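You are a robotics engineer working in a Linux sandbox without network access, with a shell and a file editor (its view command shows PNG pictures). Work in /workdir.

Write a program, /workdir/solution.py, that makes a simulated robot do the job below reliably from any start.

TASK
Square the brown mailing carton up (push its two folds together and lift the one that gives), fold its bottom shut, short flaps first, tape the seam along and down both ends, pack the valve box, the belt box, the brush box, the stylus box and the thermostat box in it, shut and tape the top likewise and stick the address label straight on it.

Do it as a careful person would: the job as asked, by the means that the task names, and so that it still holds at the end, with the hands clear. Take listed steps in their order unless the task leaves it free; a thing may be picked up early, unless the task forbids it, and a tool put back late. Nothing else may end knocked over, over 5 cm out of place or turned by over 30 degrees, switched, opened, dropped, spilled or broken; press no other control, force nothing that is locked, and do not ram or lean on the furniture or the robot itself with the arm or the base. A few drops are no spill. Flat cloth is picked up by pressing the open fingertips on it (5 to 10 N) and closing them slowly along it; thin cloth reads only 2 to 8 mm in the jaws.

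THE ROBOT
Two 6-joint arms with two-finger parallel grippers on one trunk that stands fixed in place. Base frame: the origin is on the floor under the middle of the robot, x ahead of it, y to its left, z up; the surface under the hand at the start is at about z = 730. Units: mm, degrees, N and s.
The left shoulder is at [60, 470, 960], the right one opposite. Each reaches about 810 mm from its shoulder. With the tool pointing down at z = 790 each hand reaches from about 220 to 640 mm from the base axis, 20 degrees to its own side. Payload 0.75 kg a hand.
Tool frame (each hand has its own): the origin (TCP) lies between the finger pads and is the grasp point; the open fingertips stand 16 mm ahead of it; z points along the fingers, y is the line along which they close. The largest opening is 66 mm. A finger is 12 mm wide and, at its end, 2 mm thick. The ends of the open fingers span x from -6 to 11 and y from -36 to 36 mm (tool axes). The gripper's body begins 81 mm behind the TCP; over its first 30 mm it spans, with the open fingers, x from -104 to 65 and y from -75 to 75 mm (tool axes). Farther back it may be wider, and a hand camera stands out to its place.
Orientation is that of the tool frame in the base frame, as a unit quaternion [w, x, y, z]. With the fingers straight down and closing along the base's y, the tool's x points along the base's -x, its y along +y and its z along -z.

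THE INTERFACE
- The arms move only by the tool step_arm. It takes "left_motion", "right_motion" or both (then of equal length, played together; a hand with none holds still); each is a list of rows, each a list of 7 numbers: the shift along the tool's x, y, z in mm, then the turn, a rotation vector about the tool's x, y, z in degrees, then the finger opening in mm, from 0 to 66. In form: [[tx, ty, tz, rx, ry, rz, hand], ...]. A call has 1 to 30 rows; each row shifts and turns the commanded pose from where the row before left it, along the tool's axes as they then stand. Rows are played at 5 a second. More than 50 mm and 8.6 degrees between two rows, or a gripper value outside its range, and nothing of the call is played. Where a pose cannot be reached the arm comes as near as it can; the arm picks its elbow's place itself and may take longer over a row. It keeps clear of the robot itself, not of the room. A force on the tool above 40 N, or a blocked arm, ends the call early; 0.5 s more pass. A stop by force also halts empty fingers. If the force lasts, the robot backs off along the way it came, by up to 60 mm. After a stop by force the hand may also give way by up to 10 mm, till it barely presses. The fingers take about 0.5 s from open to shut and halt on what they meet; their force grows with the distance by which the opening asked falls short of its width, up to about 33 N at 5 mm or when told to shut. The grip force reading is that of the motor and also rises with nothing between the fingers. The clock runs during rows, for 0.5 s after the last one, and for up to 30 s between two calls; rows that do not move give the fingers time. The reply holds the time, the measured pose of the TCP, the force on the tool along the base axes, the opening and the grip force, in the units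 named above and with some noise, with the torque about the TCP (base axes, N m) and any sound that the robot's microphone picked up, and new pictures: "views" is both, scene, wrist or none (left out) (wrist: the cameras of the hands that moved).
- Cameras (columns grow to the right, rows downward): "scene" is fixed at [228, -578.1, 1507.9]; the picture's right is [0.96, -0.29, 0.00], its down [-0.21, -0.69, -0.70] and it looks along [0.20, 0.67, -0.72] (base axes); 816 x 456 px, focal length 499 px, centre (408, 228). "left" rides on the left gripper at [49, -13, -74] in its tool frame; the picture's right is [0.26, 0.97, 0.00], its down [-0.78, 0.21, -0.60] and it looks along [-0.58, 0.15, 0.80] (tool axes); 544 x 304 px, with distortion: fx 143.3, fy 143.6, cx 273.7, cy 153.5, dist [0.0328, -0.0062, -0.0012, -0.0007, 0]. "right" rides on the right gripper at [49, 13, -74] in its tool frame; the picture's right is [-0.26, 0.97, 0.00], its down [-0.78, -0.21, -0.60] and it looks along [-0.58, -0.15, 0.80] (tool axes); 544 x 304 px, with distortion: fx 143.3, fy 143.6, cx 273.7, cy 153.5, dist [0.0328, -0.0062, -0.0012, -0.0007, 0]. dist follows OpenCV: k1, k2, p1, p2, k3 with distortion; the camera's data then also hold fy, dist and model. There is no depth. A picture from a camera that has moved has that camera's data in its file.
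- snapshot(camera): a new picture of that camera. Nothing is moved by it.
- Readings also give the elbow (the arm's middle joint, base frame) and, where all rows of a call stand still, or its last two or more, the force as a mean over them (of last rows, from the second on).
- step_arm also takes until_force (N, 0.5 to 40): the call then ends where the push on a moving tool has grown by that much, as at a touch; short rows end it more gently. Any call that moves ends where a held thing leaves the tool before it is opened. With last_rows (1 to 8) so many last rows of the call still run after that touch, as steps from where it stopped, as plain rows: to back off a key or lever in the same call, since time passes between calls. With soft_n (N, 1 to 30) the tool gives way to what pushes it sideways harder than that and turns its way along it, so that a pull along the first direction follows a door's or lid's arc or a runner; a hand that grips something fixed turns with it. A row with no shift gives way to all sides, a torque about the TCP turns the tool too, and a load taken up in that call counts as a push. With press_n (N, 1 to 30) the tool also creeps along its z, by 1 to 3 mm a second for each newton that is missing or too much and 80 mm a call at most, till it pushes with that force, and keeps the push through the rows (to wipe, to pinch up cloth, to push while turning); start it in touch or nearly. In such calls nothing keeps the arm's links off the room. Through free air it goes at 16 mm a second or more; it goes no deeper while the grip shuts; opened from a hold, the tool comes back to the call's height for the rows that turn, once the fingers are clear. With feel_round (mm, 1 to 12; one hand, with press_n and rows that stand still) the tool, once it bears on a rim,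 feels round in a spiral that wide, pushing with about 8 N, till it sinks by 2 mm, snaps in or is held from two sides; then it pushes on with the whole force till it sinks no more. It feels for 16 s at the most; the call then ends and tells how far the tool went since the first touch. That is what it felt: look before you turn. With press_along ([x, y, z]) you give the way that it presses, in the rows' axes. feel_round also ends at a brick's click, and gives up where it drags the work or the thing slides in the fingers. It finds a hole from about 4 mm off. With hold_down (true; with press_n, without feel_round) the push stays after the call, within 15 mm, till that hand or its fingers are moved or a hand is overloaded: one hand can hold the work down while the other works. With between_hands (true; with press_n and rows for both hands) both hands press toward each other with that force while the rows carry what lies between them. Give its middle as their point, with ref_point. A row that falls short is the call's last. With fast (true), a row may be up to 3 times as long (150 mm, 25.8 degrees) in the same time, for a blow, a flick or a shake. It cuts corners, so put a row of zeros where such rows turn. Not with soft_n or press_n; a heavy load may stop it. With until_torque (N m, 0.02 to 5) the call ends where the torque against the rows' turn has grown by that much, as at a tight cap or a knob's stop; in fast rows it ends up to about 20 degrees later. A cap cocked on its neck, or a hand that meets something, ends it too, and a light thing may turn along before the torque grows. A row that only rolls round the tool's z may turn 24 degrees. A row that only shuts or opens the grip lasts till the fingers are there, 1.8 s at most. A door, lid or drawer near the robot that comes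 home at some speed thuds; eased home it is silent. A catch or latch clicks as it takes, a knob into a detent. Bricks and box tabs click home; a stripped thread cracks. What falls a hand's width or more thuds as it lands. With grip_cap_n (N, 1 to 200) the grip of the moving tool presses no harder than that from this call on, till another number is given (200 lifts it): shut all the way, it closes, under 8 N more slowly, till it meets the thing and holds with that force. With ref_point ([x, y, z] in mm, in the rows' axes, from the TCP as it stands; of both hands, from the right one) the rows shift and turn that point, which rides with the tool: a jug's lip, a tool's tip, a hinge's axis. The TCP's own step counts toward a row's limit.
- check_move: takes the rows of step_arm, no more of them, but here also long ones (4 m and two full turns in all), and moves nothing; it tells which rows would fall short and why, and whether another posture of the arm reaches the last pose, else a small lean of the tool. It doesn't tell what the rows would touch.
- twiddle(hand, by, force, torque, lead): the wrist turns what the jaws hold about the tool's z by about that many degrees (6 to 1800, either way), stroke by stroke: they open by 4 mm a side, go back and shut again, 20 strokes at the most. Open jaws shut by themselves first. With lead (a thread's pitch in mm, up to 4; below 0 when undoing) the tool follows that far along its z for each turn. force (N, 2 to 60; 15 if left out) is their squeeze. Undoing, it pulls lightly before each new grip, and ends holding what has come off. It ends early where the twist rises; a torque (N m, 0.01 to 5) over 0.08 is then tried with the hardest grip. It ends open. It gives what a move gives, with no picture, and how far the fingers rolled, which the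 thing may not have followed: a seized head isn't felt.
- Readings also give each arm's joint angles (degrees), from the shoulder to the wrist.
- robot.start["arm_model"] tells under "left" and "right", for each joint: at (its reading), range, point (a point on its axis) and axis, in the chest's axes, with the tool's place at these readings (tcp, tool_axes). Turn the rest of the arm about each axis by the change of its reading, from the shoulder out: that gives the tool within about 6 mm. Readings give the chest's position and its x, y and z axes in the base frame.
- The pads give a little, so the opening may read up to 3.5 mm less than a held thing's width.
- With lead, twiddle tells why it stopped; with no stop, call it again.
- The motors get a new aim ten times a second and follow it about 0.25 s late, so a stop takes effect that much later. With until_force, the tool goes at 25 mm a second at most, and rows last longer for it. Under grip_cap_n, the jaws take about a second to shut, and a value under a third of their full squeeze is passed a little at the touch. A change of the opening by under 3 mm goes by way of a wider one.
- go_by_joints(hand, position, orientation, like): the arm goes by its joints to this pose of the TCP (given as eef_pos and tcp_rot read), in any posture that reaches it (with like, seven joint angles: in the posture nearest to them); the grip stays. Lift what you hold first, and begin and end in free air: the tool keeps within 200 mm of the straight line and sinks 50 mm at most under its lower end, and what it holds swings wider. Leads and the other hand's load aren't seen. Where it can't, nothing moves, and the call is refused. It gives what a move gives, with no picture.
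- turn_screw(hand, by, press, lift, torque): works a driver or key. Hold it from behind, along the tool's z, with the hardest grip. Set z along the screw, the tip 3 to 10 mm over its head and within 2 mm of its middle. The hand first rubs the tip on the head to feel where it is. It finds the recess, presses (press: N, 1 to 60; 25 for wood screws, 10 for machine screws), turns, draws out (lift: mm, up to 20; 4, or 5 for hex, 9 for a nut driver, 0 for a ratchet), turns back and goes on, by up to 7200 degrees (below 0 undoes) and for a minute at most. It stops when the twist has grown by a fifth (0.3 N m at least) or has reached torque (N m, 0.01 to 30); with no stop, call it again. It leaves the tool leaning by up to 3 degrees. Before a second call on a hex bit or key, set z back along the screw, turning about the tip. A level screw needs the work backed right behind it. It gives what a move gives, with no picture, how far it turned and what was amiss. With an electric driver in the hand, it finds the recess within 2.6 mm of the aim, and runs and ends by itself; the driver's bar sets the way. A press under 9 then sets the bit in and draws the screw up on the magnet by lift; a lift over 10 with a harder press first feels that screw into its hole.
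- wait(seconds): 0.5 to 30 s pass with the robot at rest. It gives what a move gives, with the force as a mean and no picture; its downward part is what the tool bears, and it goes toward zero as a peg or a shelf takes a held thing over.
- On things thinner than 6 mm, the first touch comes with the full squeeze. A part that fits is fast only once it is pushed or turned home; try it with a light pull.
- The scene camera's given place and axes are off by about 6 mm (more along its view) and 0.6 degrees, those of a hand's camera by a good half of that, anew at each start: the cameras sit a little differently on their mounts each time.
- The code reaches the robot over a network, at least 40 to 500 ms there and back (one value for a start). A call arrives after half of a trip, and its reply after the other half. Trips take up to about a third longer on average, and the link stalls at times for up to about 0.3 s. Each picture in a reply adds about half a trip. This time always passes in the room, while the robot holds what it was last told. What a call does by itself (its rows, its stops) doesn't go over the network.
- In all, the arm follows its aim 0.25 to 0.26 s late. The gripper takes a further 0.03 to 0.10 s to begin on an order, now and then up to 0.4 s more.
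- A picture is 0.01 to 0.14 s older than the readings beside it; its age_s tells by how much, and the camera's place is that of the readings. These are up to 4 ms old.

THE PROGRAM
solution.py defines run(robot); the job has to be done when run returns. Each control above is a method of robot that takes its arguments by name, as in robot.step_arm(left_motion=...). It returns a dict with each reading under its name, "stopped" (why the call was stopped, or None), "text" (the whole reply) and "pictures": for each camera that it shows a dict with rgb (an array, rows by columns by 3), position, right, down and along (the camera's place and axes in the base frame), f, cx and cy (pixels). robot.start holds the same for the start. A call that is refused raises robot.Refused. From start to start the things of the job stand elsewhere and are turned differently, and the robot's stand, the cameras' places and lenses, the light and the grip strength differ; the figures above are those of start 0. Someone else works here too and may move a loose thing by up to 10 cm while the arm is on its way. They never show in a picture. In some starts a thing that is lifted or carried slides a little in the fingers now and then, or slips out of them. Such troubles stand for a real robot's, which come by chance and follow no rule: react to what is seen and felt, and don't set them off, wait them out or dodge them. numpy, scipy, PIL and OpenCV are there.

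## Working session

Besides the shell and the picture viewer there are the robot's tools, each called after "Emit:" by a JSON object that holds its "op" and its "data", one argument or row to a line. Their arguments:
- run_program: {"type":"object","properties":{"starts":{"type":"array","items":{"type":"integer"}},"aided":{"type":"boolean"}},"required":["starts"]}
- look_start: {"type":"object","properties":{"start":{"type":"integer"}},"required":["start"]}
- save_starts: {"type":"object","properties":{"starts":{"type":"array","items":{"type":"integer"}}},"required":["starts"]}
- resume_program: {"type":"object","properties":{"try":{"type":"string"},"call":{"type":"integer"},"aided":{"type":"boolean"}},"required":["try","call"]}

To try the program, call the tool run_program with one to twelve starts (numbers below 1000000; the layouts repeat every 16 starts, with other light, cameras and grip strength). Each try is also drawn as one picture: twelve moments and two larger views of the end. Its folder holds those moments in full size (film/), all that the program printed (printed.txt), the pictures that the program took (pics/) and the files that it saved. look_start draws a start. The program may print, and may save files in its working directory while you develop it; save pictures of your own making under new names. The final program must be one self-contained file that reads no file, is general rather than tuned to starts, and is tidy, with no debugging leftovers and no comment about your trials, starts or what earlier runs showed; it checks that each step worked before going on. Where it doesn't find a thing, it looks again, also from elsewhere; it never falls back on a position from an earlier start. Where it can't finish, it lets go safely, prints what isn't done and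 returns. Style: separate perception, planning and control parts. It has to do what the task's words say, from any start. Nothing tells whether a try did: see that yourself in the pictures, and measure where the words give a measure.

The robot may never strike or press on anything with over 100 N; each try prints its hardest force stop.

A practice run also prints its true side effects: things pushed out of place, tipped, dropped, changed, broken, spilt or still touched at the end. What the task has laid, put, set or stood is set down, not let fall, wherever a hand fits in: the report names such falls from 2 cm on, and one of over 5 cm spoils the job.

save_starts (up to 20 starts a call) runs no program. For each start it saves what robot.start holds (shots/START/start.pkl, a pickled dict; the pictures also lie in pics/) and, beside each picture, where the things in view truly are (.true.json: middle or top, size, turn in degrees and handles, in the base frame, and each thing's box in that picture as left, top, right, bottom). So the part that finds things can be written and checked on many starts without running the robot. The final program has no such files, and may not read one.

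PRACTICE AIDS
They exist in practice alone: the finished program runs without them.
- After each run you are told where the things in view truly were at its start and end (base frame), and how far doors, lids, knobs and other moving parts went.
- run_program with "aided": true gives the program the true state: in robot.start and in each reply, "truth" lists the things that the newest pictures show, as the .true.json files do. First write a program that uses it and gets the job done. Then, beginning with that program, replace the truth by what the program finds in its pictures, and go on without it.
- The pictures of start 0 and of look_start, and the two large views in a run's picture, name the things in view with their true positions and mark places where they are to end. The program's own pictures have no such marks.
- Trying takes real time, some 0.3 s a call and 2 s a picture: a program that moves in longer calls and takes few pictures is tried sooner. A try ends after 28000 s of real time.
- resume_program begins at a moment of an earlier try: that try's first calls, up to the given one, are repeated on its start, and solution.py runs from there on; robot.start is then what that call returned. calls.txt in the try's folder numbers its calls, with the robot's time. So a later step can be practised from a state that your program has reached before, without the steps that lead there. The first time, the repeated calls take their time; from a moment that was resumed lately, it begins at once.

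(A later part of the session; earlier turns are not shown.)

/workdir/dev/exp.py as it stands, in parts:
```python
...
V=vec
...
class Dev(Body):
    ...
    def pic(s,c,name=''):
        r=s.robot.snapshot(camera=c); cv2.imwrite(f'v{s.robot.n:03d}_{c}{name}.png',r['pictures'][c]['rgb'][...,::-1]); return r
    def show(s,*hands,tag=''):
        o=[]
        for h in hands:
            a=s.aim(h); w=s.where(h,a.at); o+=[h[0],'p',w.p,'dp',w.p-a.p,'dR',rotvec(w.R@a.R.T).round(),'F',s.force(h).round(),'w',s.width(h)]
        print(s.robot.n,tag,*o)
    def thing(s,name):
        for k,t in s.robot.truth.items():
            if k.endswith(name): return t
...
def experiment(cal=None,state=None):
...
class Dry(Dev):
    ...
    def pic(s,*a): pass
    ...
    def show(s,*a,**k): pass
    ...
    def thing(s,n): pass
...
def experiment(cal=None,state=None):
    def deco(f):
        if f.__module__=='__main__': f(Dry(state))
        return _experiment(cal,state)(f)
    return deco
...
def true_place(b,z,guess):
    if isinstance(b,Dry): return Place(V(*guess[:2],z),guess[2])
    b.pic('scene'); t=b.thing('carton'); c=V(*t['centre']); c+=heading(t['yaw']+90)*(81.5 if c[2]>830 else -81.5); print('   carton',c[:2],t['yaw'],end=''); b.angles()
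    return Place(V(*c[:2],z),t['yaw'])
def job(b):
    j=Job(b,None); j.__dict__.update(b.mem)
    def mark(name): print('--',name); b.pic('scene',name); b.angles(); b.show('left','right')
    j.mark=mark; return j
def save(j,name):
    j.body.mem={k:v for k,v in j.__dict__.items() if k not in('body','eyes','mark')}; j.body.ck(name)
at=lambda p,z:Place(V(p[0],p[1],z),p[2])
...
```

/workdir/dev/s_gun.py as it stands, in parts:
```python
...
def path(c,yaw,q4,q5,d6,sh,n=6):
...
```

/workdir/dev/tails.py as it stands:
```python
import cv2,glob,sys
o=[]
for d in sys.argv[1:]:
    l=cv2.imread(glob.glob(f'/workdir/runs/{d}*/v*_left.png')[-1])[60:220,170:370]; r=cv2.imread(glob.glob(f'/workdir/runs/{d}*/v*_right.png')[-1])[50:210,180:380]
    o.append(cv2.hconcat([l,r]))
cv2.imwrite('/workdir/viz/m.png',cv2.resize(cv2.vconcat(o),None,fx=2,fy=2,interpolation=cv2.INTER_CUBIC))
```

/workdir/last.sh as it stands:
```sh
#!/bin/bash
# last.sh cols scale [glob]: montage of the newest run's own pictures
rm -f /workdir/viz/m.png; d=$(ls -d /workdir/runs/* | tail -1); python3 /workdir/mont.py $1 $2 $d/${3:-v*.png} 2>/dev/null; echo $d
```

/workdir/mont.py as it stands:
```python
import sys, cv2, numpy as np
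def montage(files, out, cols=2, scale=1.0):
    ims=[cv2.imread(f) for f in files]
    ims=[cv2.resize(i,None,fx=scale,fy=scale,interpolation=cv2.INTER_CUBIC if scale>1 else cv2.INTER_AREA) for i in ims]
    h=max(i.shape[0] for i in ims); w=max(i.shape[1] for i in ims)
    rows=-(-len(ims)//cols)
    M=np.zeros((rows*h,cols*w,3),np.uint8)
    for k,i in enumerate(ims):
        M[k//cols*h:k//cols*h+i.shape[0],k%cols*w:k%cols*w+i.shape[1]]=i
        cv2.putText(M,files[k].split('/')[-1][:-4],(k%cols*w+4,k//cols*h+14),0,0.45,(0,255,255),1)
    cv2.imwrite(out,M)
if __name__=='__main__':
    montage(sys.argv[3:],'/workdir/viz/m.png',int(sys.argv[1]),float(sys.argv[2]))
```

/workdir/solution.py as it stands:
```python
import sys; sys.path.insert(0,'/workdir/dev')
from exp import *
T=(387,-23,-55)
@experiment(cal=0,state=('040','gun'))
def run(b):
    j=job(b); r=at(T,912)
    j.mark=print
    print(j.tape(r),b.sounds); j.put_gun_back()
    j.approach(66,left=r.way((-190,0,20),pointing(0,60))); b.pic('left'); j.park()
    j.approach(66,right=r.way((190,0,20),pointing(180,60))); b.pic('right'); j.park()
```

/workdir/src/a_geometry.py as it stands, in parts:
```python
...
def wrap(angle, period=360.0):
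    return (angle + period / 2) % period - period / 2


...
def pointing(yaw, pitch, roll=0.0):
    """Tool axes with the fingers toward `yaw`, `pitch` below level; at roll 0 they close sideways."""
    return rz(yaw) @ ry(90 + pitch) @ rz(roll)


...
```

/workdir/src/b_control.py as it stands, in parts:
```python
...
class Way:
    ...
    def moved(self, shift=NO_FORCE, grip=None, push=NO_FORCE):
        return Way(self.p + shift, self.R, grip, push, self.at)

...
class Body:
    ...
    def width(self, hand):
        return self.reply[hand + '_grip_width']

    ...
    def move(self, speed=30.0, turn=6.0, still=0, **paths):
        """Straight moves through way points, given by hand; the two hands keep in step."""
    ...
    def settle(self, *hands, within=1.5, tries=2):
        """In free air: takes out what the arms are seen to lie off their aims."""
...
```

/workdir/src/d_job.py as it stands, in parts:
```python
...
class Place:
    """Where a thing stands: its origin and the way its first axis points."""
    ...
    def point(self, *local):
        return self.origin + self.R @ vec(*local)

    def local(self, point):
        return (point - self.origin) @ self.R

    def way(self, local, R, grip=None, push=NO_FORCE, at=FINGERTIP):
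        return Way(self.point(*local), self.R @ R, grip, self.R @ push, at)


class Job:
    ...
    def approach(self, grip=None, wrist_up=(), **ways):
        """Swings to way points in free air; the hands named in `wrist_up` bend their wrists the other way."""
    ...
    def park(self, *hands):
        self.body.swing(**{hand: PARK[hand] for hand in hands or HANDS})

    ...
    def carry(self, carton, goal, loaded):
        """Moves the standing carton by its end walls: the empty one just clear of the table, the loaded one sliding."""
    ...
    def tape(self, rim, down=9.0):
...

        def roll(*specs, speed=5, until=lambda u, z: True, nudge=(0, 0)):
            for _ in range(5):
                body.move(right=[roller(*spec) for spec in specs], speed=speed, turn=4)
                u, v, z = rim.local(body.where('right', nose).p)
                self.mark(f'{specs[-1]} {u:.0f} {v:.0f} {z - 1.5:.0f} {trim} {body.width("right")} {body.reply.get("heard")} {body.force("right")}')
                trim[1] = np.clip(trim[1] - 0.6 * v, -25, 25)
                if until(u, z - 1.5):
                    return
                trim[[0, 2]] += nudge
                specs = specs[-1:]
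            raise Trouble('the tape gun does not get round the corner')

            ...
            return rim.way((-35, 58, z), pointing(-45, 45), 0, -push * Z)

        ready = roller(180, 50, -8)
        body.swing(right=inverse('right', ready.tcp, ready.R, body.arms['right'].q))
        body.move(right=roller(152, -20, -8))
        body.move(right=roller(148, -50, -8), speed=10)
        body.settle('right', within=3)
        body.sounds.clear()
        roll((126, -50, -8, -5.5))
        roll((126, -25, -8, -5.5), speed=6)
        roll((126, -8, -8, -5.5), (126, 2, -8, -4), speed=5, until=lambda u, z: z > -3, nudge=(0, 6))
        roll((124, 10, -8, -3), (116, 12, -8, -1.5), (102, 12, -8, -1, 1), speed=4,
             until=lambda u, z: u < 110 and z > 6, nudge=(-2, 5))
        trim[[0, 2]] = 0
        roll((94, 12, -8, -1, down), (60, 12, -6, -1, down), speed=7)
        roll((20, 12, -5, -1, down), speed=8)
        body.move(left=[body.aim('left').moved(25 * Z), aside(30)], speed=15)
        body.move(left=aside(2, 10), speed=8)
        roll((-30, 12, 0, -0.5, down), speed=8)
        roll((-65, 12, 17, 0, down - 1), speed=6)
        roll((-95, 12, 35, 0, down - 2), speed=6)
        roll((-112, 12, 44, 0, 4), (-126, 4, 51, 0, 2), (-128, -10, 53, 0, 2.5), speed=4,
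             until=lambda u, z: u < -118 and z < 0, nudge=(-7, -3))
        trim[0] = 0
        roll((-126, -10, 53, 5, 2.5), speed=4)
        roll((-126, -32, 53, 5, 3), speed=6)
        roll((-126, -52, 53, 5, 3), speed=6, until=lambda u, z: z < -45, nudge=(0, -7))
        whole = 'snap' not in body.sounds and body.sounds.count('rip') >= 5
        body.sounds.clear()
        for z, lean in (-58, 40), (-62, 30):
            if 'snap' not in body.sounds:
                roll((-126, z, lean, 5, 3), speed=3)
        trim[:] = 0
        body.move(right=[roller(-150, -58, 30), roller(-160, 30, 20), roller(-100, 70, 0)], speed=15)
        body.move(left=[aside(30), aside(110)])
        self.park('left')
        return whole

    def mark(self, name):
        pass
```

```bash
cd /workdir; python3 - <<'E'
p='src/d_job.py'; s=open(p).read()
a=s.index("        roll((126, -50, -8, -5.5))"); b=s.index("        roll((20, 12, -5, -1, down)")
s=s[:a]+'''        free = body.width('right')
        roll((126, -50, -8, -5.5))
        roll((126, -25, -8, -5.5), speed=6)
        roll((126, -6, -8, -5.5), until=lambda u, z: z > -14, nudge=(0, 6))
        roll((126, -2, -8, -1), (126, 22, -8, -1), until=lambda u, z: z > 14, nudge=(0, 6), speed=7)
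        roll((100, 20, -8, -1), until=lambda u, z: u < 104 and body.width('right') < free + 0.7, nudge=(-5, 3))
        trim[[0, 2]] = 0
        roll((96, 12, -8, -1, down), (60, 12, -6, -1, down), speed=7, until=lambda u, z: z > 0, tries=1)
'''+s[b:]
s=s.replace("nudge=(0, 0)):\n            for _ in range(5):","nudge=(0, 0), tries=5):\n            for _ in range(tries):")
open(p,'w').write(s)
E
python3 solution.py | grep -v '^('
```

```text
False []
```

Emit:
{"op": "resume_program", "data": {
  "try": "040_start0",
  "call": 93,
  "aided": true
}}

```text
start 0: the program ran to its end; ended at 303 s after 40 calls; force stops 0; side effects: none; picture: runs/052_start0/film.png
truly, at the start (base frame, mm): brown mailing carton middle [394.0, 5.0, 732.0], turned -94.0 degrees; valve box middle [498.0, 416.0, 758.0], turned -32.0 degrees; brown mailing carton inside top [350.0, 8.0, 813.0], turned -94.0 degrees; belt box middle [445.0, 312.0, 751.0], turned -32.0 degrees; brush box middle [391.0, 477.0, 753.0], turned -32.0 degrees; stylus box middle [358.0, 361.0, 750.0], turned -32.0 degrees; thermostat box middle [294.0, 418.0, 755.0], turned -32.0 degrees; address label middle [545.0, -254.0, 805.0], turned -104.0 degrees; brown mailing carton left bottom flap middle [309.0, 41.0, 738.0], turned to 0.0 degrees (shut 90.0, open 0.0); brown mailing carton front bottom flap middle [303.0, 11.0, 732.0], turned to 0.0 degrees (shut 90.0, open 0.0); brown mailing carton left wall middle [396.0, 35.0, 738.0], turned to 2.0 degrees (shut 90.0, open 0.0); brown mailing carton back bottom flap middle [292.0, -149.0, 741.0], turned to 0.0 degrees (shut 90.0, open 0.0); brown mailing carton back wall middle [383.0, -155.0, 741.0], turned to 178.0 degrees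 (shut 90.0, open 0.0); brown mailing carton right bottom flap middle [294.0, -179.0, 735.0], turned to -0.0 degrees (shut 90.0, open 0.0); brown mailing carton left top flap middle [483.0, 29.0, 738.0], turned to 0.0 degrees (shut 90.0, open 0.0); order board middle [397.0, 401.0, 734.0], turned -122.0 degrees
truly, at the end (base frame, mm): brown mailing carton middle [324.0, -68.0, 861.0], turned -55.0 degrees; valve box middle [498.0, 416.0, 758.0], turned -32.0 degrees; brown mailing carton inside top [391.0, -20.0, 906.0], turned -55.0 degrees; belt box middle [445.0, 312.0, 751.0], turned -32.0 degrees; brush box middle [391.0, 477.0, 753.0], turned -32.0 degrees; stylus box middle [358.0, 361.0, 750.0], turned -32.0 degrees; thermostat box middle [294.0, 418.0, 755.0], turned -32.0 degrees; address label middle [545.0, -254.0, 805.0], turned -104.0 degrees; brown mailing carton left bottom flap middle [350.0, 34.0, 905.0], turned to 94.9 degrees (shut 90.0, open 0.0); brown mailing carton left wall middle [328.0, 68.0, 861.0], turned to 87.6 degrees (shut 90.0, open 0.0)
truly, parts that move: brown mailing carton left bottom flap turns from 90 (shut) to 0 (open) degrees: 0 at the start, 0 to 95 on the way, 94.9 at the end; brown mailing carton front bottom flap turns from 90 (shut) to 0 (open) degrees: 0 at the start, 0 to 90.3 on the way, 90.3 at the end; brown mailing carton left wall turns from 90 (shut) to 0 (open) degrees: 2 at the start, 2 to 87.6 on the way, 87.6 at the end; brown mailing carton back bottom flap turns from 90 (shut) to 0 (open) degrees: 0 at the start, 0 to 90.3 on the way, 90.3 at the end; brown mailing carton back wall turns from 90 (shut) to 0 (open) degrees: 178 at the start, 92.4 to 178 on the way, 92.4 at the end; brown mailing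 carton right bottom flap turns from 90 (shut) to 0 (open) degrees: -0 at the start, -0 to 90.1 on the way, 90 at the end; brown mailing carton left top flap turns from 90 (shut) to 0 (open) degrees: 0 at the start, 0 to 0 on the way, -0 at the end; brown mailing carton right wall turns from 90 (shut) to 0 (open) degrees: 87.6 at the start, 87.6 to 87.6 on the way, 87.6 at the end
(126, -50, -8, -5.5) 105 -1 -48 [0. 0. 0.] 23.3 rip [ 5.6 -4.2 -0.8]
(126, -25, -8, -5.5) 103 -3 -29 [0.  0.9 0. ] 23.7 rip [  2.3  -5.2 -11.4]
(126, -6, -8, -5.5) 103 -1 -10 [0.  2.7 0. ] 23.7 rip [  3.8  -4.7 -10.9]
(126, 22, -8, -1) 116 3 18 [0.  3.4 0. ] 22.1 None [  1.9  -0.5 -10.2]
(100, 20, -8, -1) 91 2 18 [0.  1.7 0. ] 22.1 None [ 6.1  4.5 -5.7]
(60, 12, -6, -1, 9.0) 60 -1 12 [0.  0.3 0. ] 22.1 rip, rip [-1.3 -5.4  6.7]
(20, 12, -5, -1, 9.0) 19 -0 12 [0.  0.8 0. ] 22.1 rip, rip [ 0.4 -5.5  7.3]
(-30, 12, 0, -0.5, 9.0) -29 1 12 [0.  0.9 0. ] 22.1 rip [-0.7 -5.4  5.8]
(-65, 12, 17, 0, 8.0) -64 1 13 [0.  0.6 0. ] 22.0 rip [ 0.7 -6.2  6.9]
(-95, 12, 35, 0, 7.0) -96 0 9 [ 0. -0.  0.] 22.5 rip [ 0.4 -8.   4.9]
(-128, -10, 53, 0, 2.5) -128 4 -10 [ 0.  -0.3  0. ] 21.9 rip [-1.2 -9.5 -3.2]
(-126, -10, 53, 5, 2.5) -112 6 -9 [ 0.  -2.4  0. ] 22.9 rip [-1.6 17.9 -5.8]
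(-126, -32, 53, 5, 3) -108 4 -28 [ 0.  -6.2  0. ] 23.1 rip [-2.4  6.7 -1. ]
(-126, -52, 53, 5, 3) -107 1 -50 [ 0.  -8.4  0. ] 23.2 None [-2.2  4.8 -0.4]
(-126, -58, 40, 5, 3) -107 -1 -55 [ 0. -9.  0.] 22.9 None [-3.  17.1 -5.6]
(-126, -62, 30, 5, 3) -112 -0 -52 [ 0.  -8.6  0. ] 22.9 None [-3.9 17.  -2.6]
True ['snap']
```

```bash
cd /workdir; python3 dev/tails.py 052; python3 - <<'E'
import pickle
L=pickle.load(open('/workdir/runs/052_start0/log.pkl','rb'))
for r in L: print(r['n'],r.get('heard'),end='; ')
E
```

```text
0 None; 94 None; 95 None; 96 None; 97 None; 98 rip; 99 rip; 100 rip; 101 None; 102 None; 103 rip, rip; 104 rip, rip; 105 None; 106 None; 107 rip; 108 rip; 109 rip; 110 rip; 111 rip; 112 rip; 113 None; 114 None; 115 None; 116 snap; 117 None; 118 None; 119 None; 120 None; 121 None; 122 None; 123 None; 124 None; 125 None; 126 None; 127 None; 128 None; 129 None; 130 None; 131 None; 132 None; 133 None; 
```

View /workdir/viz/m.png

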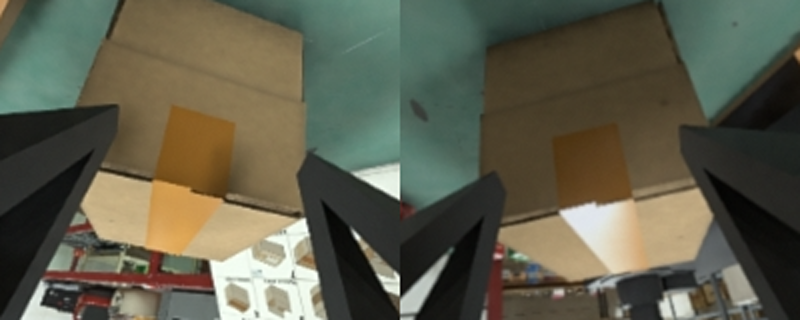

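```bash
cd /workdir; python3 - <<'E'
p='src/d_job.py'; s=open(p).read()
s=s.replace("""        for z, lean in (-58, 40), (-62, 30):
            if 'snap' not in body.sounds:
                roll((-126, z, lean, 5, 3), speed=3)""","""        for z, lean, along in (-60, 32, 4), (-62, 22, 3):
            if 'snap' not in body.sounds:
                roll((-126, z, lean, along, 3), speed=3)""")
open(p,'w').write(s)
E
cat > solution.py <<'E'
import sys; sys.path.insert(0,'/workdir/dev')
from exp import *
@experiment(cal=0,state=('049','taped'))
def run(b):
    j=job(b); L=Place(V(545,-254,805),-14)
    j.approach(66,right=L.way((-130,0,10),pointing(0,55,180))); b.pic('right'); b.pic('scene')
    j.approach(66,right=L.way((-110,0,10),pointing(0,55,0))); b.pic('right')
    j.approach(66,right=L.way((-20,0,60),pointing(0,110,0))); b.pic('right')
    j.approach(66,right=Way(V(580,-120,900),pointing(35,45,0))); b.pic('right')
    j.approach(66,right=Way(V(590,-150,880),pointing(35,25,0))); b.pic('right')
    print(b.robot.truth)
E
python3 solution.py 2>&1 | grep -v '^(' | head -5
```

```text
run 8 r 13 [ 21.  53.  42.  11. 102.  35.] q3=42
run 9 r 12 [34. 34. 83.  3. 18. -4.] q3=42
run 10 r 14 [  30.   35.   99.  165.   19. -168.] limit
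Traceback (most recent call last):
  File "/workdir/solution.py", line 3, in <module>
```

```bash
cd /workdir; sed -i 's/pointing(0,110,0)/pointing(0,95,0)/; s/L.way((-20,0,60)/L.way((-30,0,60)/; /print(b.robot.truth)/d; s/Way(V(590,-150,880),pointing(35,25,0))/Way(V(600,-130,860),pointing(25,45,0))/' solution.py; python3 solution.py 2>&1 | grep -v '^(' | head -5; cat shots/0/*scene*.true.json | python3 -c "
import json,sys
d=json.load(sys.stdin)
for t in (d if isinstance(d,list) else d.get('things',d)):
    if 'label' in str(t): print(t)"
```

```text
cat: 'shots/0/*scene*.true.json': No such file or directory
Traceback (most recent call last):
  File "<string>", line 3, in <module>
    d=json.load(sys.stdin)
json.decoder.JSONDecodeError: Expecting value: line 1 column 1 (char 0)
```

Emit:
{"op": "resume_program", "data": {
  "try": "049_start0",
  "call": 319,
  "aided": true
}}

```text
start 0: the program ran to its end; ended at 696 s after 11 calls; force stops 0; side effects: none; picture: runs/053_start0/film.png
truly, at the start (base frame, mm): brown mailing carton middle [394.0, 5.0, 732.0], turned -94.0 degrees; valve box middle [498.0, 416.0, 758.0], turned -32.0 degrees; brown mailing carton inside top [350.0, 8.0, 813.0], turned -94.0 degrees; belt box middle [445.0, 312.0, 751.0], turned -32.0 degrees; brush box middle [391.0, 477.0, 753.0], turned -32.0 degrees; stylus box middle [358.0, 361.0, 750.0], turned -32.0 degrees; thermostat box middle [294.0, 418.0, 755.0], turned -32.0 degrees; address label middle [545.0, -254.0, 805.0], turned -104.0 degrees; brown mailing carton left bottom flap middle [309.0, 41.0, 738.0], turned to 0.0 degrees (shut 90.0, open 0.0); brown mailing carton front bottom flap middle [303.0, 11.0, 732.0], turned to 0.0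 degrees (shut 90.0, open 0.0); brown mailing carton left wall middle [396.0, 35.0, 738.0], turned to 2.0 degrees (shut 90.0, open 0.0); brown mailing carton back bottom flap middle [292.0, -149.0, 741.0], turned to 0.0 degrees (shut 90.0, open 0.0); brown mailing carton back wall middle [383.0, -155.0, 741.0], turned to 178.0 degrees (shut 90.0, open 0.0); brown mailing carton right bottom flap middle [294.0, -179.0, 735.0], turned to -0.0 degrees (shut 90.0, open 0.0); brown mailing carton left top flap middle [483.0, 29.0, 738.0], turned to 0.0 degrees (shut 90.0, open 0.0); order board middle [397.0, 401.0, 734.0], turned -122.0 degrees
truly, at the end (base frame, mm): brown mailing carton middle [451.0, 17.0, 782.0], turned -58.0 degrees; address label middle [545.0, -254.0, 805.0], turned -104.0 degrees; label feeder middle [570.0, -261.0, 767.0], turned -104.0 degrees; brown mailing carton right wall middle [442.0, -124.0, 782.0], turned to 87.6 degrees (shut 90.0, open 0.0); carton leaflet middle [761.0, -71.0, 863.0], turned -92.0 degrees; brown mailing carton right top flap middle [419.0, -90.0, 829.0], turned to 90.0 degrees (shut 90.0, open 0.0); brown mailing carton front top flap middle [416.0, -4.0, 833.0], turned to 90.3 degrees (shut 90.0, open 0.0); brown mailing carton back top flap middle [350.0, -53.0, 833.0], turned to 90.1 degrees (shut 90.0, open 0.0); brown mailing carton back wall middle [315.0, -74.0, 782.0], turned to 92.4 degrees (shut 90.0, open 0.0); brown mailing carton left top flap middle [347.0, 33.0, 829.0], turned to 90.0 degrees (shut 90.0, open 0.0); brown mailing carton left wall middle [324.0, 67.0, 782.0], turned to 87.6 degrees (shut 90.0, open 0.0); red tape gun middle [446.0, -438.0, 759.0], turned -14.0 degrees; red t-shirt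 middle [696.0, 273.0, 760.0]
truly, parts that move: brown mailing carton left bottom flap turns from 90 (shut) to 0 (open) degrees: 0 at the start, 0 to 0 on the way, 0 at the end; brown mailing carton front bottom flap turns from 90 (shut) to 0 (open) degrees: 0 at the start, 0 to 0 on the way, 0 at the end; brown mailing carton left wall turns from 90 (shut) to 0 (open) degrees: 2 at the start, 2 to 87.6 on the way, 87.6 at the end; brown mailing carton back bottom flap turns from 90 (shut) to 0 (open) degrees: 0 at the start, 0 to 0 on the way, 0 at the end; brown mailing carton back wall turns from 90 (shut) to 0 (open) degrees: 178 at the start, 92.4 to 178 on the way, 92.4 at the end; brown mailing carton right bottom flap turns from 90 (shut) to 0 (open) degrees: -0 at the start, -0 to 89.7 on the way, 89.7 at the end; brown mailing carton left top flap turns from 90 (shut) to 0 (open) degrees: 0 at the start, 0 to 90 on the way, 90 at the end; brown mailing carton front top flap turns from 90 (shut) to 0 (open) degrees: 90.1 at the start, 90.1 to 90.3 on the way, 90.3 at the end
```

```bash
cd /workdir; ./last.sh 2 1.7 'v*right*'; ls shots/0 start0/pics; grep -h -A12 '"address label"\|feeder' start0/pics/*true* shots/0/pics/*scene*true* 2>/dev/null | tr -d ' \n' | cut -c1-900
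```

```text
/workdir/runs/053_start0
shots/0:
pics
start.pkl

start0/pics:
000_left.json
000_left.png
000_right.json
000_right.png
000_scene.json
000_scene.png
{"time_s":0.0,"things":[{"name":"brownmailingcarton","centre":[394.0,5.0,732.0],"size":[220.0,101.0,4.0],"yaw":-94.0,"tilt":0,"foot_top_z":[730.0,733.0]},{"name":"valvebox","centre":[498.0,416.0,758.0],"size":[104.0,38.0,38.0],"yaw":-32.0,"tilt":0,"foot_top_z":[739.0,777.0],"box":[377,130,419,156]},{"name":"brownmailingcartoninside","top":[350.0,8.0,813.0],"size":[208.0,148.0],"yaw":-94.0},{"name":"beltbox","centre":[445.0,312.0,751.0],"size":[84.0,55.0,24.0],"yaw":-32.0,"tilt":0,"foot_top_z":[739.0,763.0],"box":[368,164,408,188]},{"name":"brushbox","centre":[391.0,477.0,753.0],"size":[66.0,42.0,28.0],"yaw":-32.0,"tilt":0,"foot_top_z":[739.0,767.0],"box":[348,129,366,149]},{"name":"stylusbox","centre":[358.0,361.0,750.0],"size":[50.0,36.0,22.0],"yaw":-32.0,"tilt":0,"foot_top_z":[739.0,761.0]},{"name":"thermostatbox","centre":[294.0,418.0,755.0],"size":[46.0,46.0,32.0],"yaw":-32.0,"tilt":
```

View /workdir/viz/m.png

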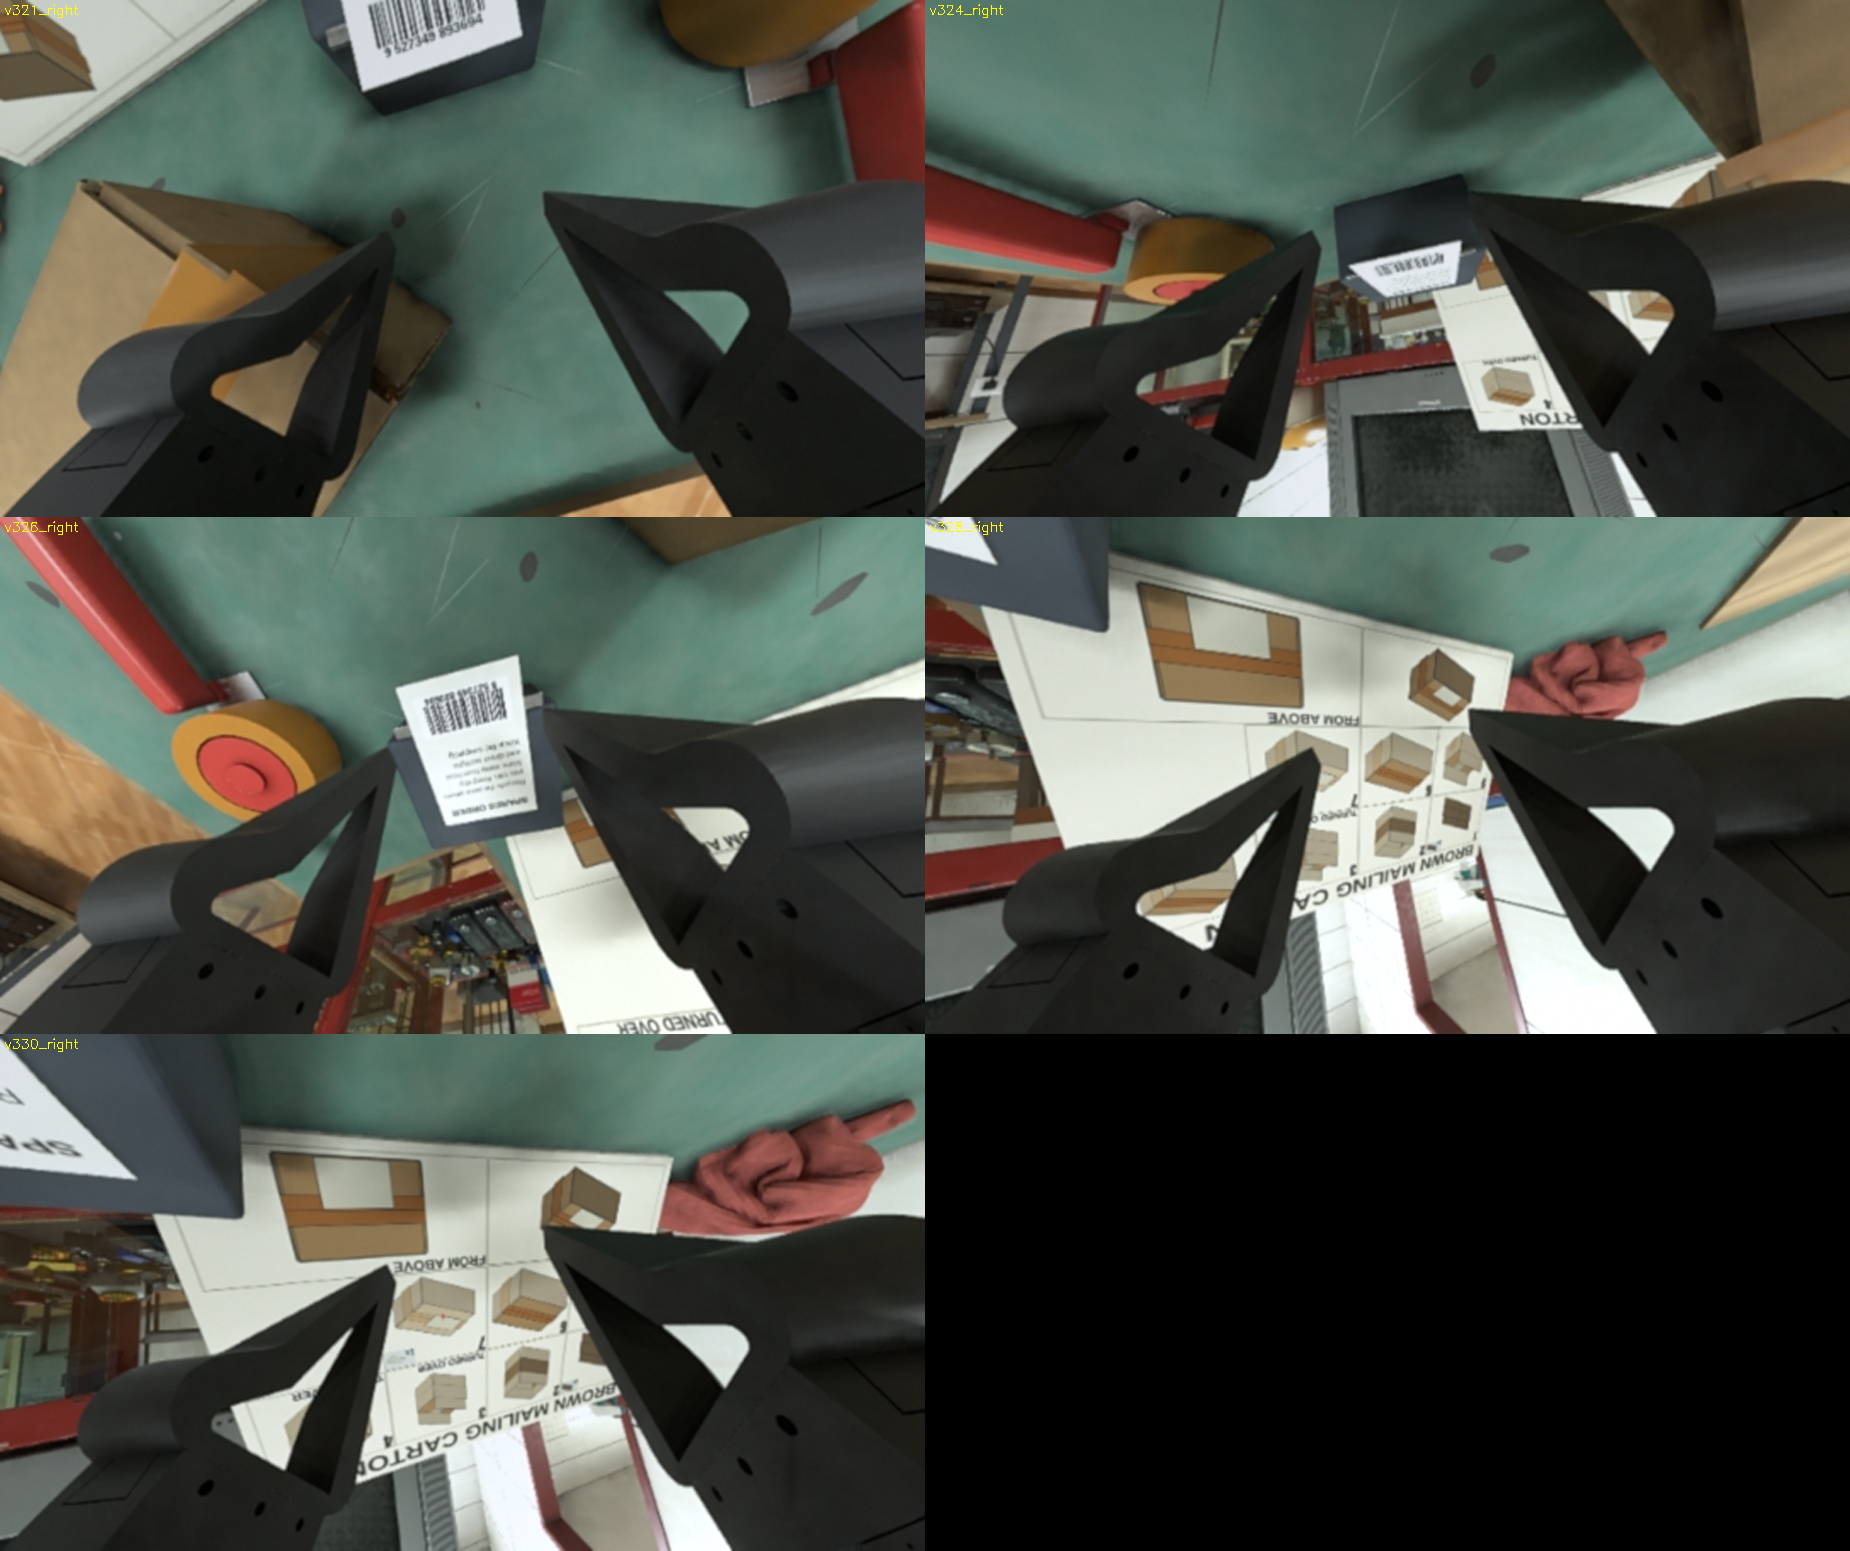

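```bash
cd /workdir; cat > solution.py <<'E'
import sys; sys.path.insert(0,'/workdir/dev')
from exp import *
P=(370,60,-75); T=(379.4,-27.7,-60)
@experiment(cal=0,state=('049','taped'))
def run(b):
    j=job(b); L=Place(V(545,-254,805),-14)
    j.carry(at(T,730),at(P,730),True); r=true_place(b,833,P); save(j,'moved')
    def tab(x,z,grip=None,pitch=20): return L.way((-57+x,0,z),pointing(0,pitch,90),grip)
    def look(t):
        b.pic('right',t); b.pic('scene',t); b.show('right',tag=t); x=b.thing('label'); print(x, getattr(b,'reply',{}).get('heard'))
    j.approach(36,right=tab(-30,70)); b.move(right=tab(-20,0)); b.settle('right'); look('a')
    b.move(right=tab(15,-2),speed=8); b.settle('right'); look('b')
    b.move(right=tab(15,-2,0),still=2); look('c'); save(j,'pinched')
    b.move(right=tab(20,25),speed=4); look('d')
    b.move(right=tab(30,55),speed=4); look('e')
    b.move(right=tab(30,110),speed=8); look('f'); save(j,'lifted')
E
python3 solution.py 2>&1 | grep -v '^None'
```

```text
carry 118 r 5 [  24.   45.   80.   44.   68. -118.] feeder=12
carry 120 r 6 [  27.   44.   81.   45.   66. -116.] feeder=12
carry 121 r 12 [  37.   40.   89.   53.   48. -104.] feeder=20
```

Emit:
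{"op": "resume_program", "data": {
  "try": "049_start0",
  "call": 319,
  "aided": true
}}

```text
start 0: the program ran to its end; ended at 724 s after 33 calls; force stops 0; side effects: order label is still touched; picture: runs/054_start0/film.png
truly, at the start (base frame, mm): brown mailing carton middle [394.0, 5.0, 732.0], turned -94.0 degrees; valve box middle [498.0, 416.0, 758.0], turned -32.0 degrees; brown mailing carton inside top [350.0, 8.0, 813.0], turned -94.0 degrees; belt box middle [445.0, 312.0, 751.0], turned -32.0 degrees; brush box middle [391.0, 477.0, 753.0], turned -32.0 degrees; stylus box middle [358.0, 361.0, 750.0], turned -32.0 degrees; thermostat box middle [294.0, 418.0, 755.0], turned -32.0 degrees; address label middle [545.0, -254.0, 805.0], turned -104.0 degrees; brown mailing carton left bottom flap middle [309.0, 41.0, 738.0], turned to 0.0 degrees (shut 90.0, open 0.0); brown mailing carton front bottom flap middle [303.0, 11.0, 732.0], turned to 0.0 degrees (shut 90.0, open 0.0); brown mailing carton left wall middle [396.0, 35.0, 738.0], turned to 2.0 degrees (shut 90.0, open 0.0); brown mailing carton back bottom flap middle [292.0, -149.0, 741.0], turned to 0.0 degrees (shut 90.0, open 0.0); brown mailing carton back wall middle [383.0, -155.0, 741.0], turned to 178.0 degrees (shut 90.0, open 0.0); brown mailing carton right bottom flap middle [294.0, -179.0, 735.0], turned to -0.0 degrees (shut 90.0, open 0.0); brown mailing carton left top flap middle [483.0, 29.0, 738.0], turned to 0.0 degrees (shut 90.0, open 0.0); order board middle [397.0, 401.0, 734.0], turned -122.0 degrees
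truly, at the end (base frame, mm): brown mailing carton middle [439.0, 77.0, 782.0], turned -78.0 degrees; address label middle [553.0, -257.0, 893.0], turned -104.0 degrees; label feeder middle [570.0, -261.0, 767.0], turned -104.0 degrees; red tape gun middle [446.0, -438.0, 759.0], turned -14.0 degrees; brown mailing carton right wall middle [382.0, -53.0, 782.0], turned to 87.6 degrees (shut 90.0, open 0.0); brown mailing carton right top flap middle [372.0, -13.0, 829.0], turned to 90.0 degrees (shut 90.0, open 0.0); carton leaflet middle [761.0, -71.0, 863.0], turned -92.0 degrees; brown mailing carton front top flap middle [399.0, 68.0, 833.0], turned to 90.3 degrees (shut 90.0, open 0.0); brown mailing carton back top flap middle [319.0, 45.0, 833.0], turned to 90.1 degrees (shut 90.0, open 0.0); brown mailing carton back wall middle [280.0, 37.0, 782.0], turned to 92.4 degrees (shut 90.0, open 0.0)
truly, parts that move: brown mailing carton left bottom flap turns from 90 (shut) to 0 (open) degrees: 0 at the start, 0 to 0 on the way, 0 at the end; brown mailing carton front bottom flap turns from 90 (shut) to 0 (open) degrees: 0 at the start, 0 to 0 on the way, 0 at the end; brown mailing carton left wall turns from 90 (shut) to 0 (open) degrees: 2 at the start, 2 to 87.6 on the way, 87.6 at the end; brown mailing carton back bottom flap turns from 90 (shut) to 0 (open) degrees: 0 at the start, 0 to 0 on the way, 0 at the end; brown mailing carton back wall turns from 90 (shut) to 0 (open) degrees: 178 at the start, 92.4 to 178 on the way, 92.4 at the end; brown mailing carton right bottom flap turns from 90 (shut) to 0 (open) degrees: -0 at the start, -0 to -0 on the way, -0 at the end; brown mailing carton left top flap turns from 90 (shut) to 0 (open) degrees: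 0 at the start, 0 to 90 on the way, 90 at the end; brown mailing carton right top flap turns from 90 (shut) to 0 (open) degrees: 90 at the start, 90 to 90 on the way, 90 at the end
   carton [359.3  60.1] -78.0     
checkpoint moved call 329
336 a r p [ 471.8 -234.3  806.3] dp [1.5 1.  1.3] dR [-0. -0.  0.] F [ 0. -1. -4.] w 35.9
{'name': 'address label', 'centre': [545.0, -254.0, 805.0], 'size': [76.0, 114.0, 0.0], 'yaw': -104.0, 'tilt': 0, 'foot_top_z': [804.0, 806.0]} None
340 b r p [ 505.2 -244.3  802.1] dp [ 0.9 -0.5 -0.9] dR [-0.  0.  0.] F [-2. -4.  4.] w 35.9
{'name': 'address label', 'centre': [545.0, -254.0, 805.0], 'size': [76.0, 114.0, 0.0], 'yaw': -104.0, 'tilt': 0, 'foot_top_z': [804.0, 806.0]} None
343 c r p [ 506.3 -244.2  809. ] dp [ 2.  -0.4  6. ] dR [-0. -2. -1.] F [-7. -5.  9.] w 0.1
{'name': 'address label', 'centre': [546.0, -254.0, 811.0], 'size': [76.0, 114.0, 0.0], 'yaw': -104.0, 'tilt': 0, 'foot_top_z': [805.0, 816.0]} None
checkpoint pinched call 343
346 d r p [ 509.4 -245.3  826.5] dp [ 0.3 -0.2 -3.5] dR [ 0. -0.  0.] F [ 2.  2. -5.] w 0.0
{'name': 'address label', 'centre': [548.0, -255.0, 820.0], 'size': [76.0, 114.0, 0.0], 'yaw': -104.0, 'tilt': 16, 'foot_top_z': [805.0, 835.0]} None
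349 e r p [ 518.9 -249.   856.5] dp [ 0.1 -1.5 -3.5] dR [-0.  0.  0.] F [-2. -1. -4.] w 0.0
{'name': 'address label', 'centre': [551.0, -257.0, 836.0], 'size': [76.0, 114.0, 0.0], 'yaw': -104.0, 'tilt': 34, 'foot_top_z': [807.0, 865.0]} None
352 f r p [ 520.9 -248.6  913.6] dp [ 2.1 -1.1 -1.4] dR [-0.  0. -1.] F [-1. -1. -4.] w 0.0
{'name': 'address label', 'centre': [553.0, -257.0, 893.0], 'size': [76.0, 114.0, 0.0], 'yaw': -104.0, 'tilt': 35, 'foot_top_z': [863.0, 922.0]} None
checkpoint lifted call 352
```

```bash
cd /workdir; python3 - <<'E'
import cv2,glob,numpy as np
d='/workdir/runs/054_start0/'
rows=[]
for t in 'abcdef':
    r=cv2.imread(glob.glob(d+f'v*right{t}.png')[0]); s=cv2.imread(glob.glob(d+f'v*scene{t}.png')[0])[230:430,380:640]
    rows.append(cv2.hconcat([r,cv2.resize(s,(395,304),interpolation=cv2.INTER_CUBIC)]))
cv2.imwrite('/workdir/viz/m.png',cv2.vconcat([cv2.hconcat(rows[i:i+2]) for i in(0,2,4)]))
import pickle
for r in pickle.load(open(d+'log.pkl','rb')): print(r['n'],r.get('heard'),end='; ')
E
```

```text
0 None; 320 None; 321 None; 322 None; 323 None; 324 None; 325 None; 326 None; 327 None; 328 None; 329 None; 330 None; 331 None; 332 None; 333 None; 334 None; 335 None; 336 None; 337 None; 338 None; 339 None; 340 None; 341 None; 342 None; 343 None; 344 None; 345 None; 346 None; 347 None; 348 None; 349 None; 350 None; 351 None; 352 None; 
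```

View /workdir/viz/m.png

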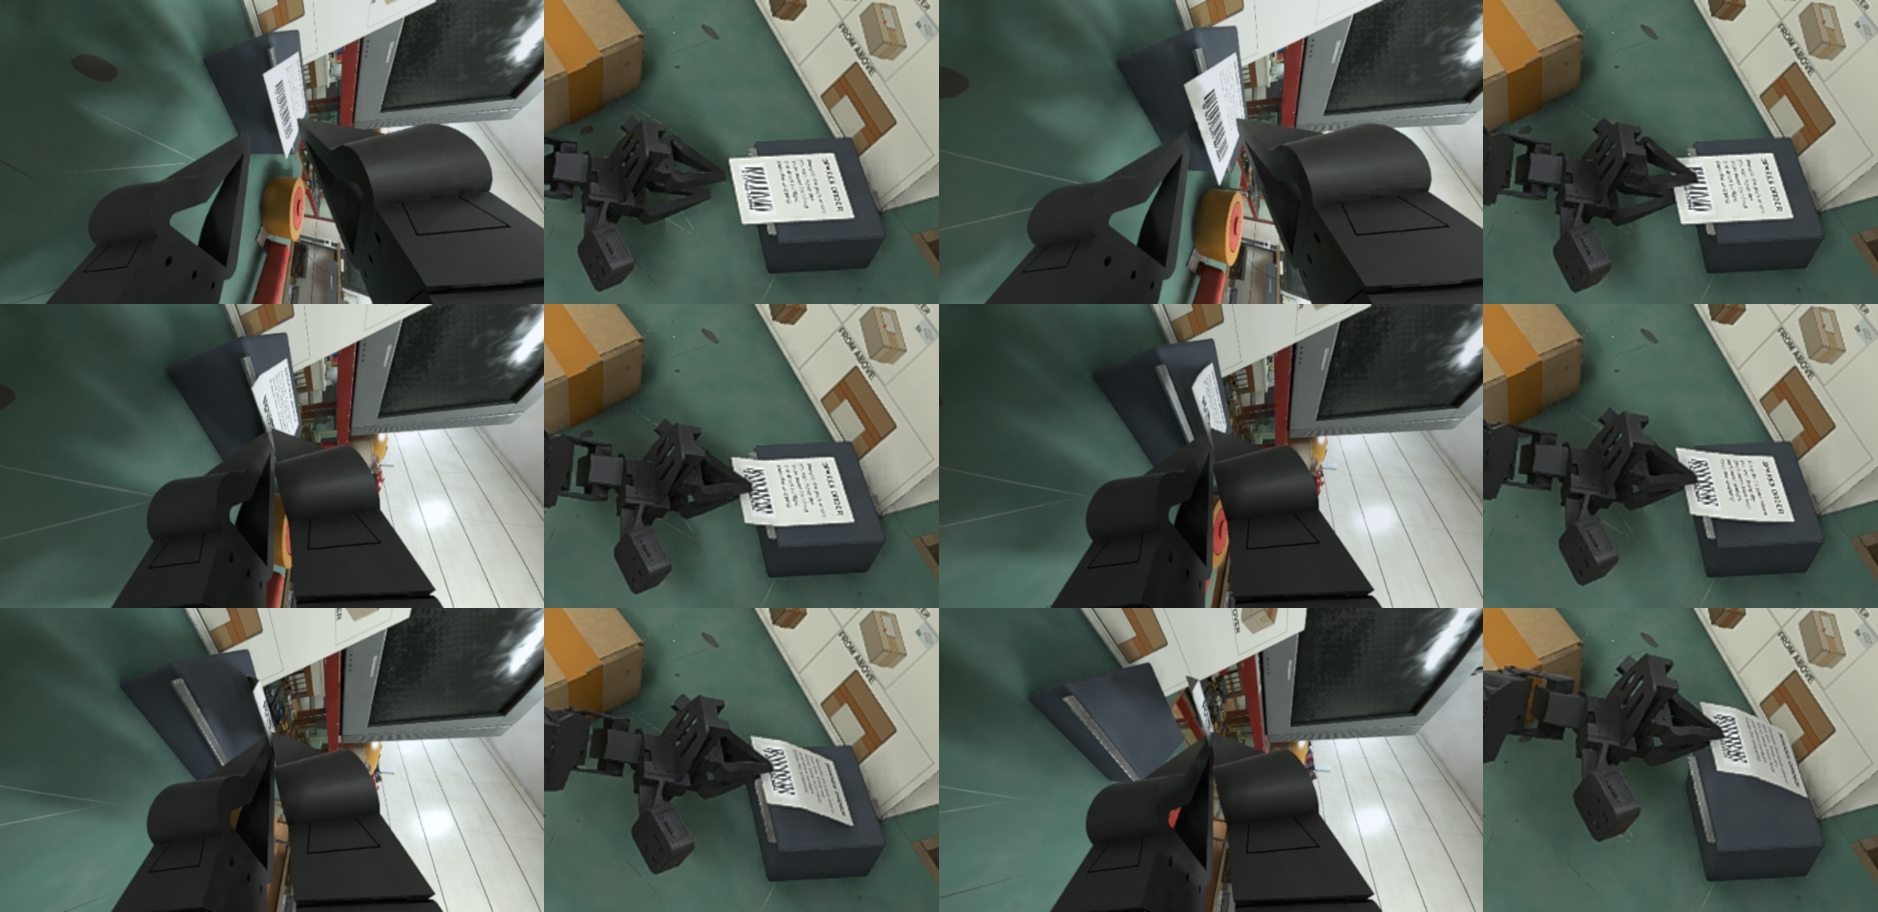

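```bash
cd /workdir; python3 - <<'E'
p='src/d_job.py'; s=open(p).read()
b=s.index("    def mark(")
s=s[:b]+'''    # ---- the label ----

    def take_label(self, label):
        """Pinches the end that overhangs the feeder and peels the label off. Its first axis points away from that end."""
        def tab(x, z, grip=None):
            return label.way((x - 57, 0, z), pointing(0, 20, 90), grip)

        self.approach(30, right=tab(-30, 90))
        self.body.move(right=tab(-15, 2), speed=20)
        self.body.settle('right')
        self.body.move(right=[tab(14, 2), tab(14, 2, 0)], speed=8, still=2)
        self.body.move(right=[tab(19, 25), tab(29, 55)], speed=4)
        self.body.move(right=tab(20, 130), speed=12)

    def lay_label(self, spot):
        """Lands the label's free end and rolls it down, so that its middle comes to `spot`."""
        body = self.body

        def pinch(u, z, grip=None):
            return spot.way((u, 0, z), pointing(180, 28, 90), grip)

        def finger(z, push=0.0):
            return spot.way((-20, 0, z), pointing(0, 50), 0, -push * Z)

        self.approach(right=pinch(19, 110))
        body.move(right=pinch(19, 78), speed=12)
        body.settle('right')
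        self.mark('a')
        body.move(right=pinch(19, 60), speed=3)
        self.mark('b')
        body.move(right=[pinch(-57 + np.sqrt(98 ** 2 - z ** 2), z) for z in (50, 40, 30, 20, 10, 6)], speed=4)
        self.mark('c')
        self.approach(0, left=finger(60))
        body.move(left=[finger(15), finger(4, 8)], speed=8)
        self.mark('d')
        body.move(right=[pinch(41, 7, 6), pinch(41, 7, 6)], still=2)
        body.move(right=[pinch(72, 10), pinch(95, 40)], speed=4)
        self.mark('e')
        body.move(left=finger(50))

'''+s[b:]
open(p,'w').write(s)
E
cat > solution.py <<'E'
import sys; sys.path.insert(0,'/workdir/dev')
from exp import *
P=(359.3,60.1,-78)
@experiment(cal=0,state=('054','lifted'))
def run(b):
    j=job(b); r=at(P,834.5); spot=Place(r.point(0,-41,0),r.yaw)
    def look(t):
        b.pic('right',t); b.pic('scene',t); b.show('right',tag=t); x=b.thing('label'); x and print('    ',spot.local(V(*x['centre'])),wrap(x['yaw']-r.yaw,90),x['tilt'],x['foot_top_z'])
    j.mark=look
    b.move(right=b.aim('right').moved(25*Z))
    j.lay_label(spot); j.park(); look('f'); save(j,'laid')
E
python3 solution.py 2>&1 | grep -v '^None'
```

```text
(no output)
```

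Emit:
{"op": "resume_program", "data": {
  "try": "054_start0",
  "call": 352,
  "aided": true
}}

```text
start 0: the program ran to its end; ended at 764 s after 26 calls; force stops 0; side effects: none; picture: runs/055_start0/film.png
truly, at the start (base frame, mm): brown mailing carton middle [394.0, 5.0, 732.0], turned -94.0 degrees; valve box middle [498.0, 416.0, 758.0], turned -32.0 degrees; brown mailing carton inside top [350.0, 8.0, 813.0], turned -94.0 degrees; belt box middle [445.0, 312.0, 751.0], turned -32.0 degrees; brush box middle [391.0, 477.0, 753.0], turned -32.0 degrees; stylus box middle [358.0, 361.0, 750.0], turned -32.0 degrees; thermostat box middle [294.0, 418.0, 755.0], turned -32.0 degrees; address label middle [545.0, -254.0, 805.0], turned -104.0 degrees; brown mailing carton left bottom flap middle [309.0, 41.0, 738.0], turned to 0.0 degrees (shut 90.0, open 0.0); brown mailing carton front bottom flap middle [303.0, 11.0, 732.0], turned to 0.0 degrees (shut 90.0, open 0.0); brown mailing carton left wall middle [396.0, 35.0, 738.0], turned to 2.0 degrees (shut 90.0, open 0.0); brown mailing carton back bottom flap middle [292.0, -149.0, 741.0], turned to 0.0 degrees (shut 90.0, open 0.0); brown mailing carton back wall middle [383.0, -155.0, 741.0], turned to 178.0 degrees (shut 90.0, open 0.0); brown mailing carton right bottom flap middle [294.0, -179.0, 735.0], turned to -0.0 degrees (shut 90.0, open 0.0); brown mailing carton left top flap middle [483.0, 29.0, 738.0], turned to 0.0 degrees (shut 90.0, open 0.0); order board middle [397.0, 401.0, 734.0], turned -122.0 degrees
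truly, at the end (base frame, mm): brown mailing carton middle [447.0, 107.0, 782.0], turned -83.0 degrees; address label middle [307.0, 47.0, 836.0], turned 15.0 degrees; brown mailing carton left wall middle [352.0, 204.0, 782.0], turned to 87.6 degrees (shut 90.0, open 0.0); brown mailing carton front top flap middle [406.0, 101.0, 833.0], turned to 90.2 degrees (shut 90.0, open 0.0)
truly, parts that move: brown mailing carton left bottom flap turns from 90 (shut) to 0 (open) degrees: 0 at the start, 0 to 0 on the way, 0 at the end; brown mailing carton front bottom flap turns from 90 (shut) to 0 (open) degrees: 0 at the start, 0 to 0 on the way, 0 at the end; brown mailing carton left wall turns from 90 (shut) to 0 (open) degrees: 2 at the start, 2 to 87.6 on the way, 87.6 at the end; brown mailing carton back bottom flap turns from 90 (shut) to 0 (open) degrees: 0 at the start, 0 to 90 on the way, 90 at the end; brown mailing carton back wall turns from 90 (shut) to 0 (open) degrees: 178 at the start, 92.4 to 178 on the way, 92.4 at the end; brown mailing carton right bottom flap turns from 90 (shut) to 0 (open) degrees: -0 at the start, -0 to 89.7 on the way, 89.7 at the end; brown mailing carton left top flap turns from 90 (shut) to 0 (open) degrees: 0 at the start, 0 to 90 on the way, 90 at the end; brown mailing carton right top flap turns from 90 (shut) to 0 (open) degrees: 90 at the start, 89.9 to 90 on the way, 89.9 at the end
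360 a r p [320.9  32.7 909.3] dp [-2.2 -0.3 -3.2] dR [-0.  0.  0.] F [ 4.  4. -3.] w 0.0
     [-11.6 -14.1  47.5] 3.0 42 [846.0, 919.0]
363 b r p [321.7  32.4 894.9] dp [-1.4 -0.6  0.4] dR [ 0.  0. -0.] F [0. 0. 3.] w 0.0
     [-12.4 -12.9  34.5] 3.0 39 [835.0, 903.0]
366 c r p [326.7  11.  844.1] dp [-1.  -0.6  3.6] dR [1. 0. 0.] F [-1. -1.  8.] w 0.0
     [  1.  -12.7   9.5] 3.0 1 [835.0, 853.0]
370 d r p [326.9  10.8 843.8] dp [-0.8 -0.9  3.3] dR [1. 0. 0.] F [-1. -2.  6.] w 0.0
     [  1.  -12.7   8.5] 3.0 1 [835.0, 852.0]
374 e r p [339.2 -43.5 870.3] dp [ 0.2 -2.2 -4.2] dR [-0.  0.  0.] F [ 5.  5. -5.] w 6.4
     [  2.9 -13.1   1.5] 3.0 0 [835.0, 837.0]
378 f r p [ 366.2 -559.4 1198.8] dp [ 7.2 -9.3 12.1] dR [-1. -1.  0.] F [-0.  0. -5.] w 6.4
     [  1.9 -12.9   1.5] 3.0 0 [835.0, 837.0]
checkpoint laid call 378
```

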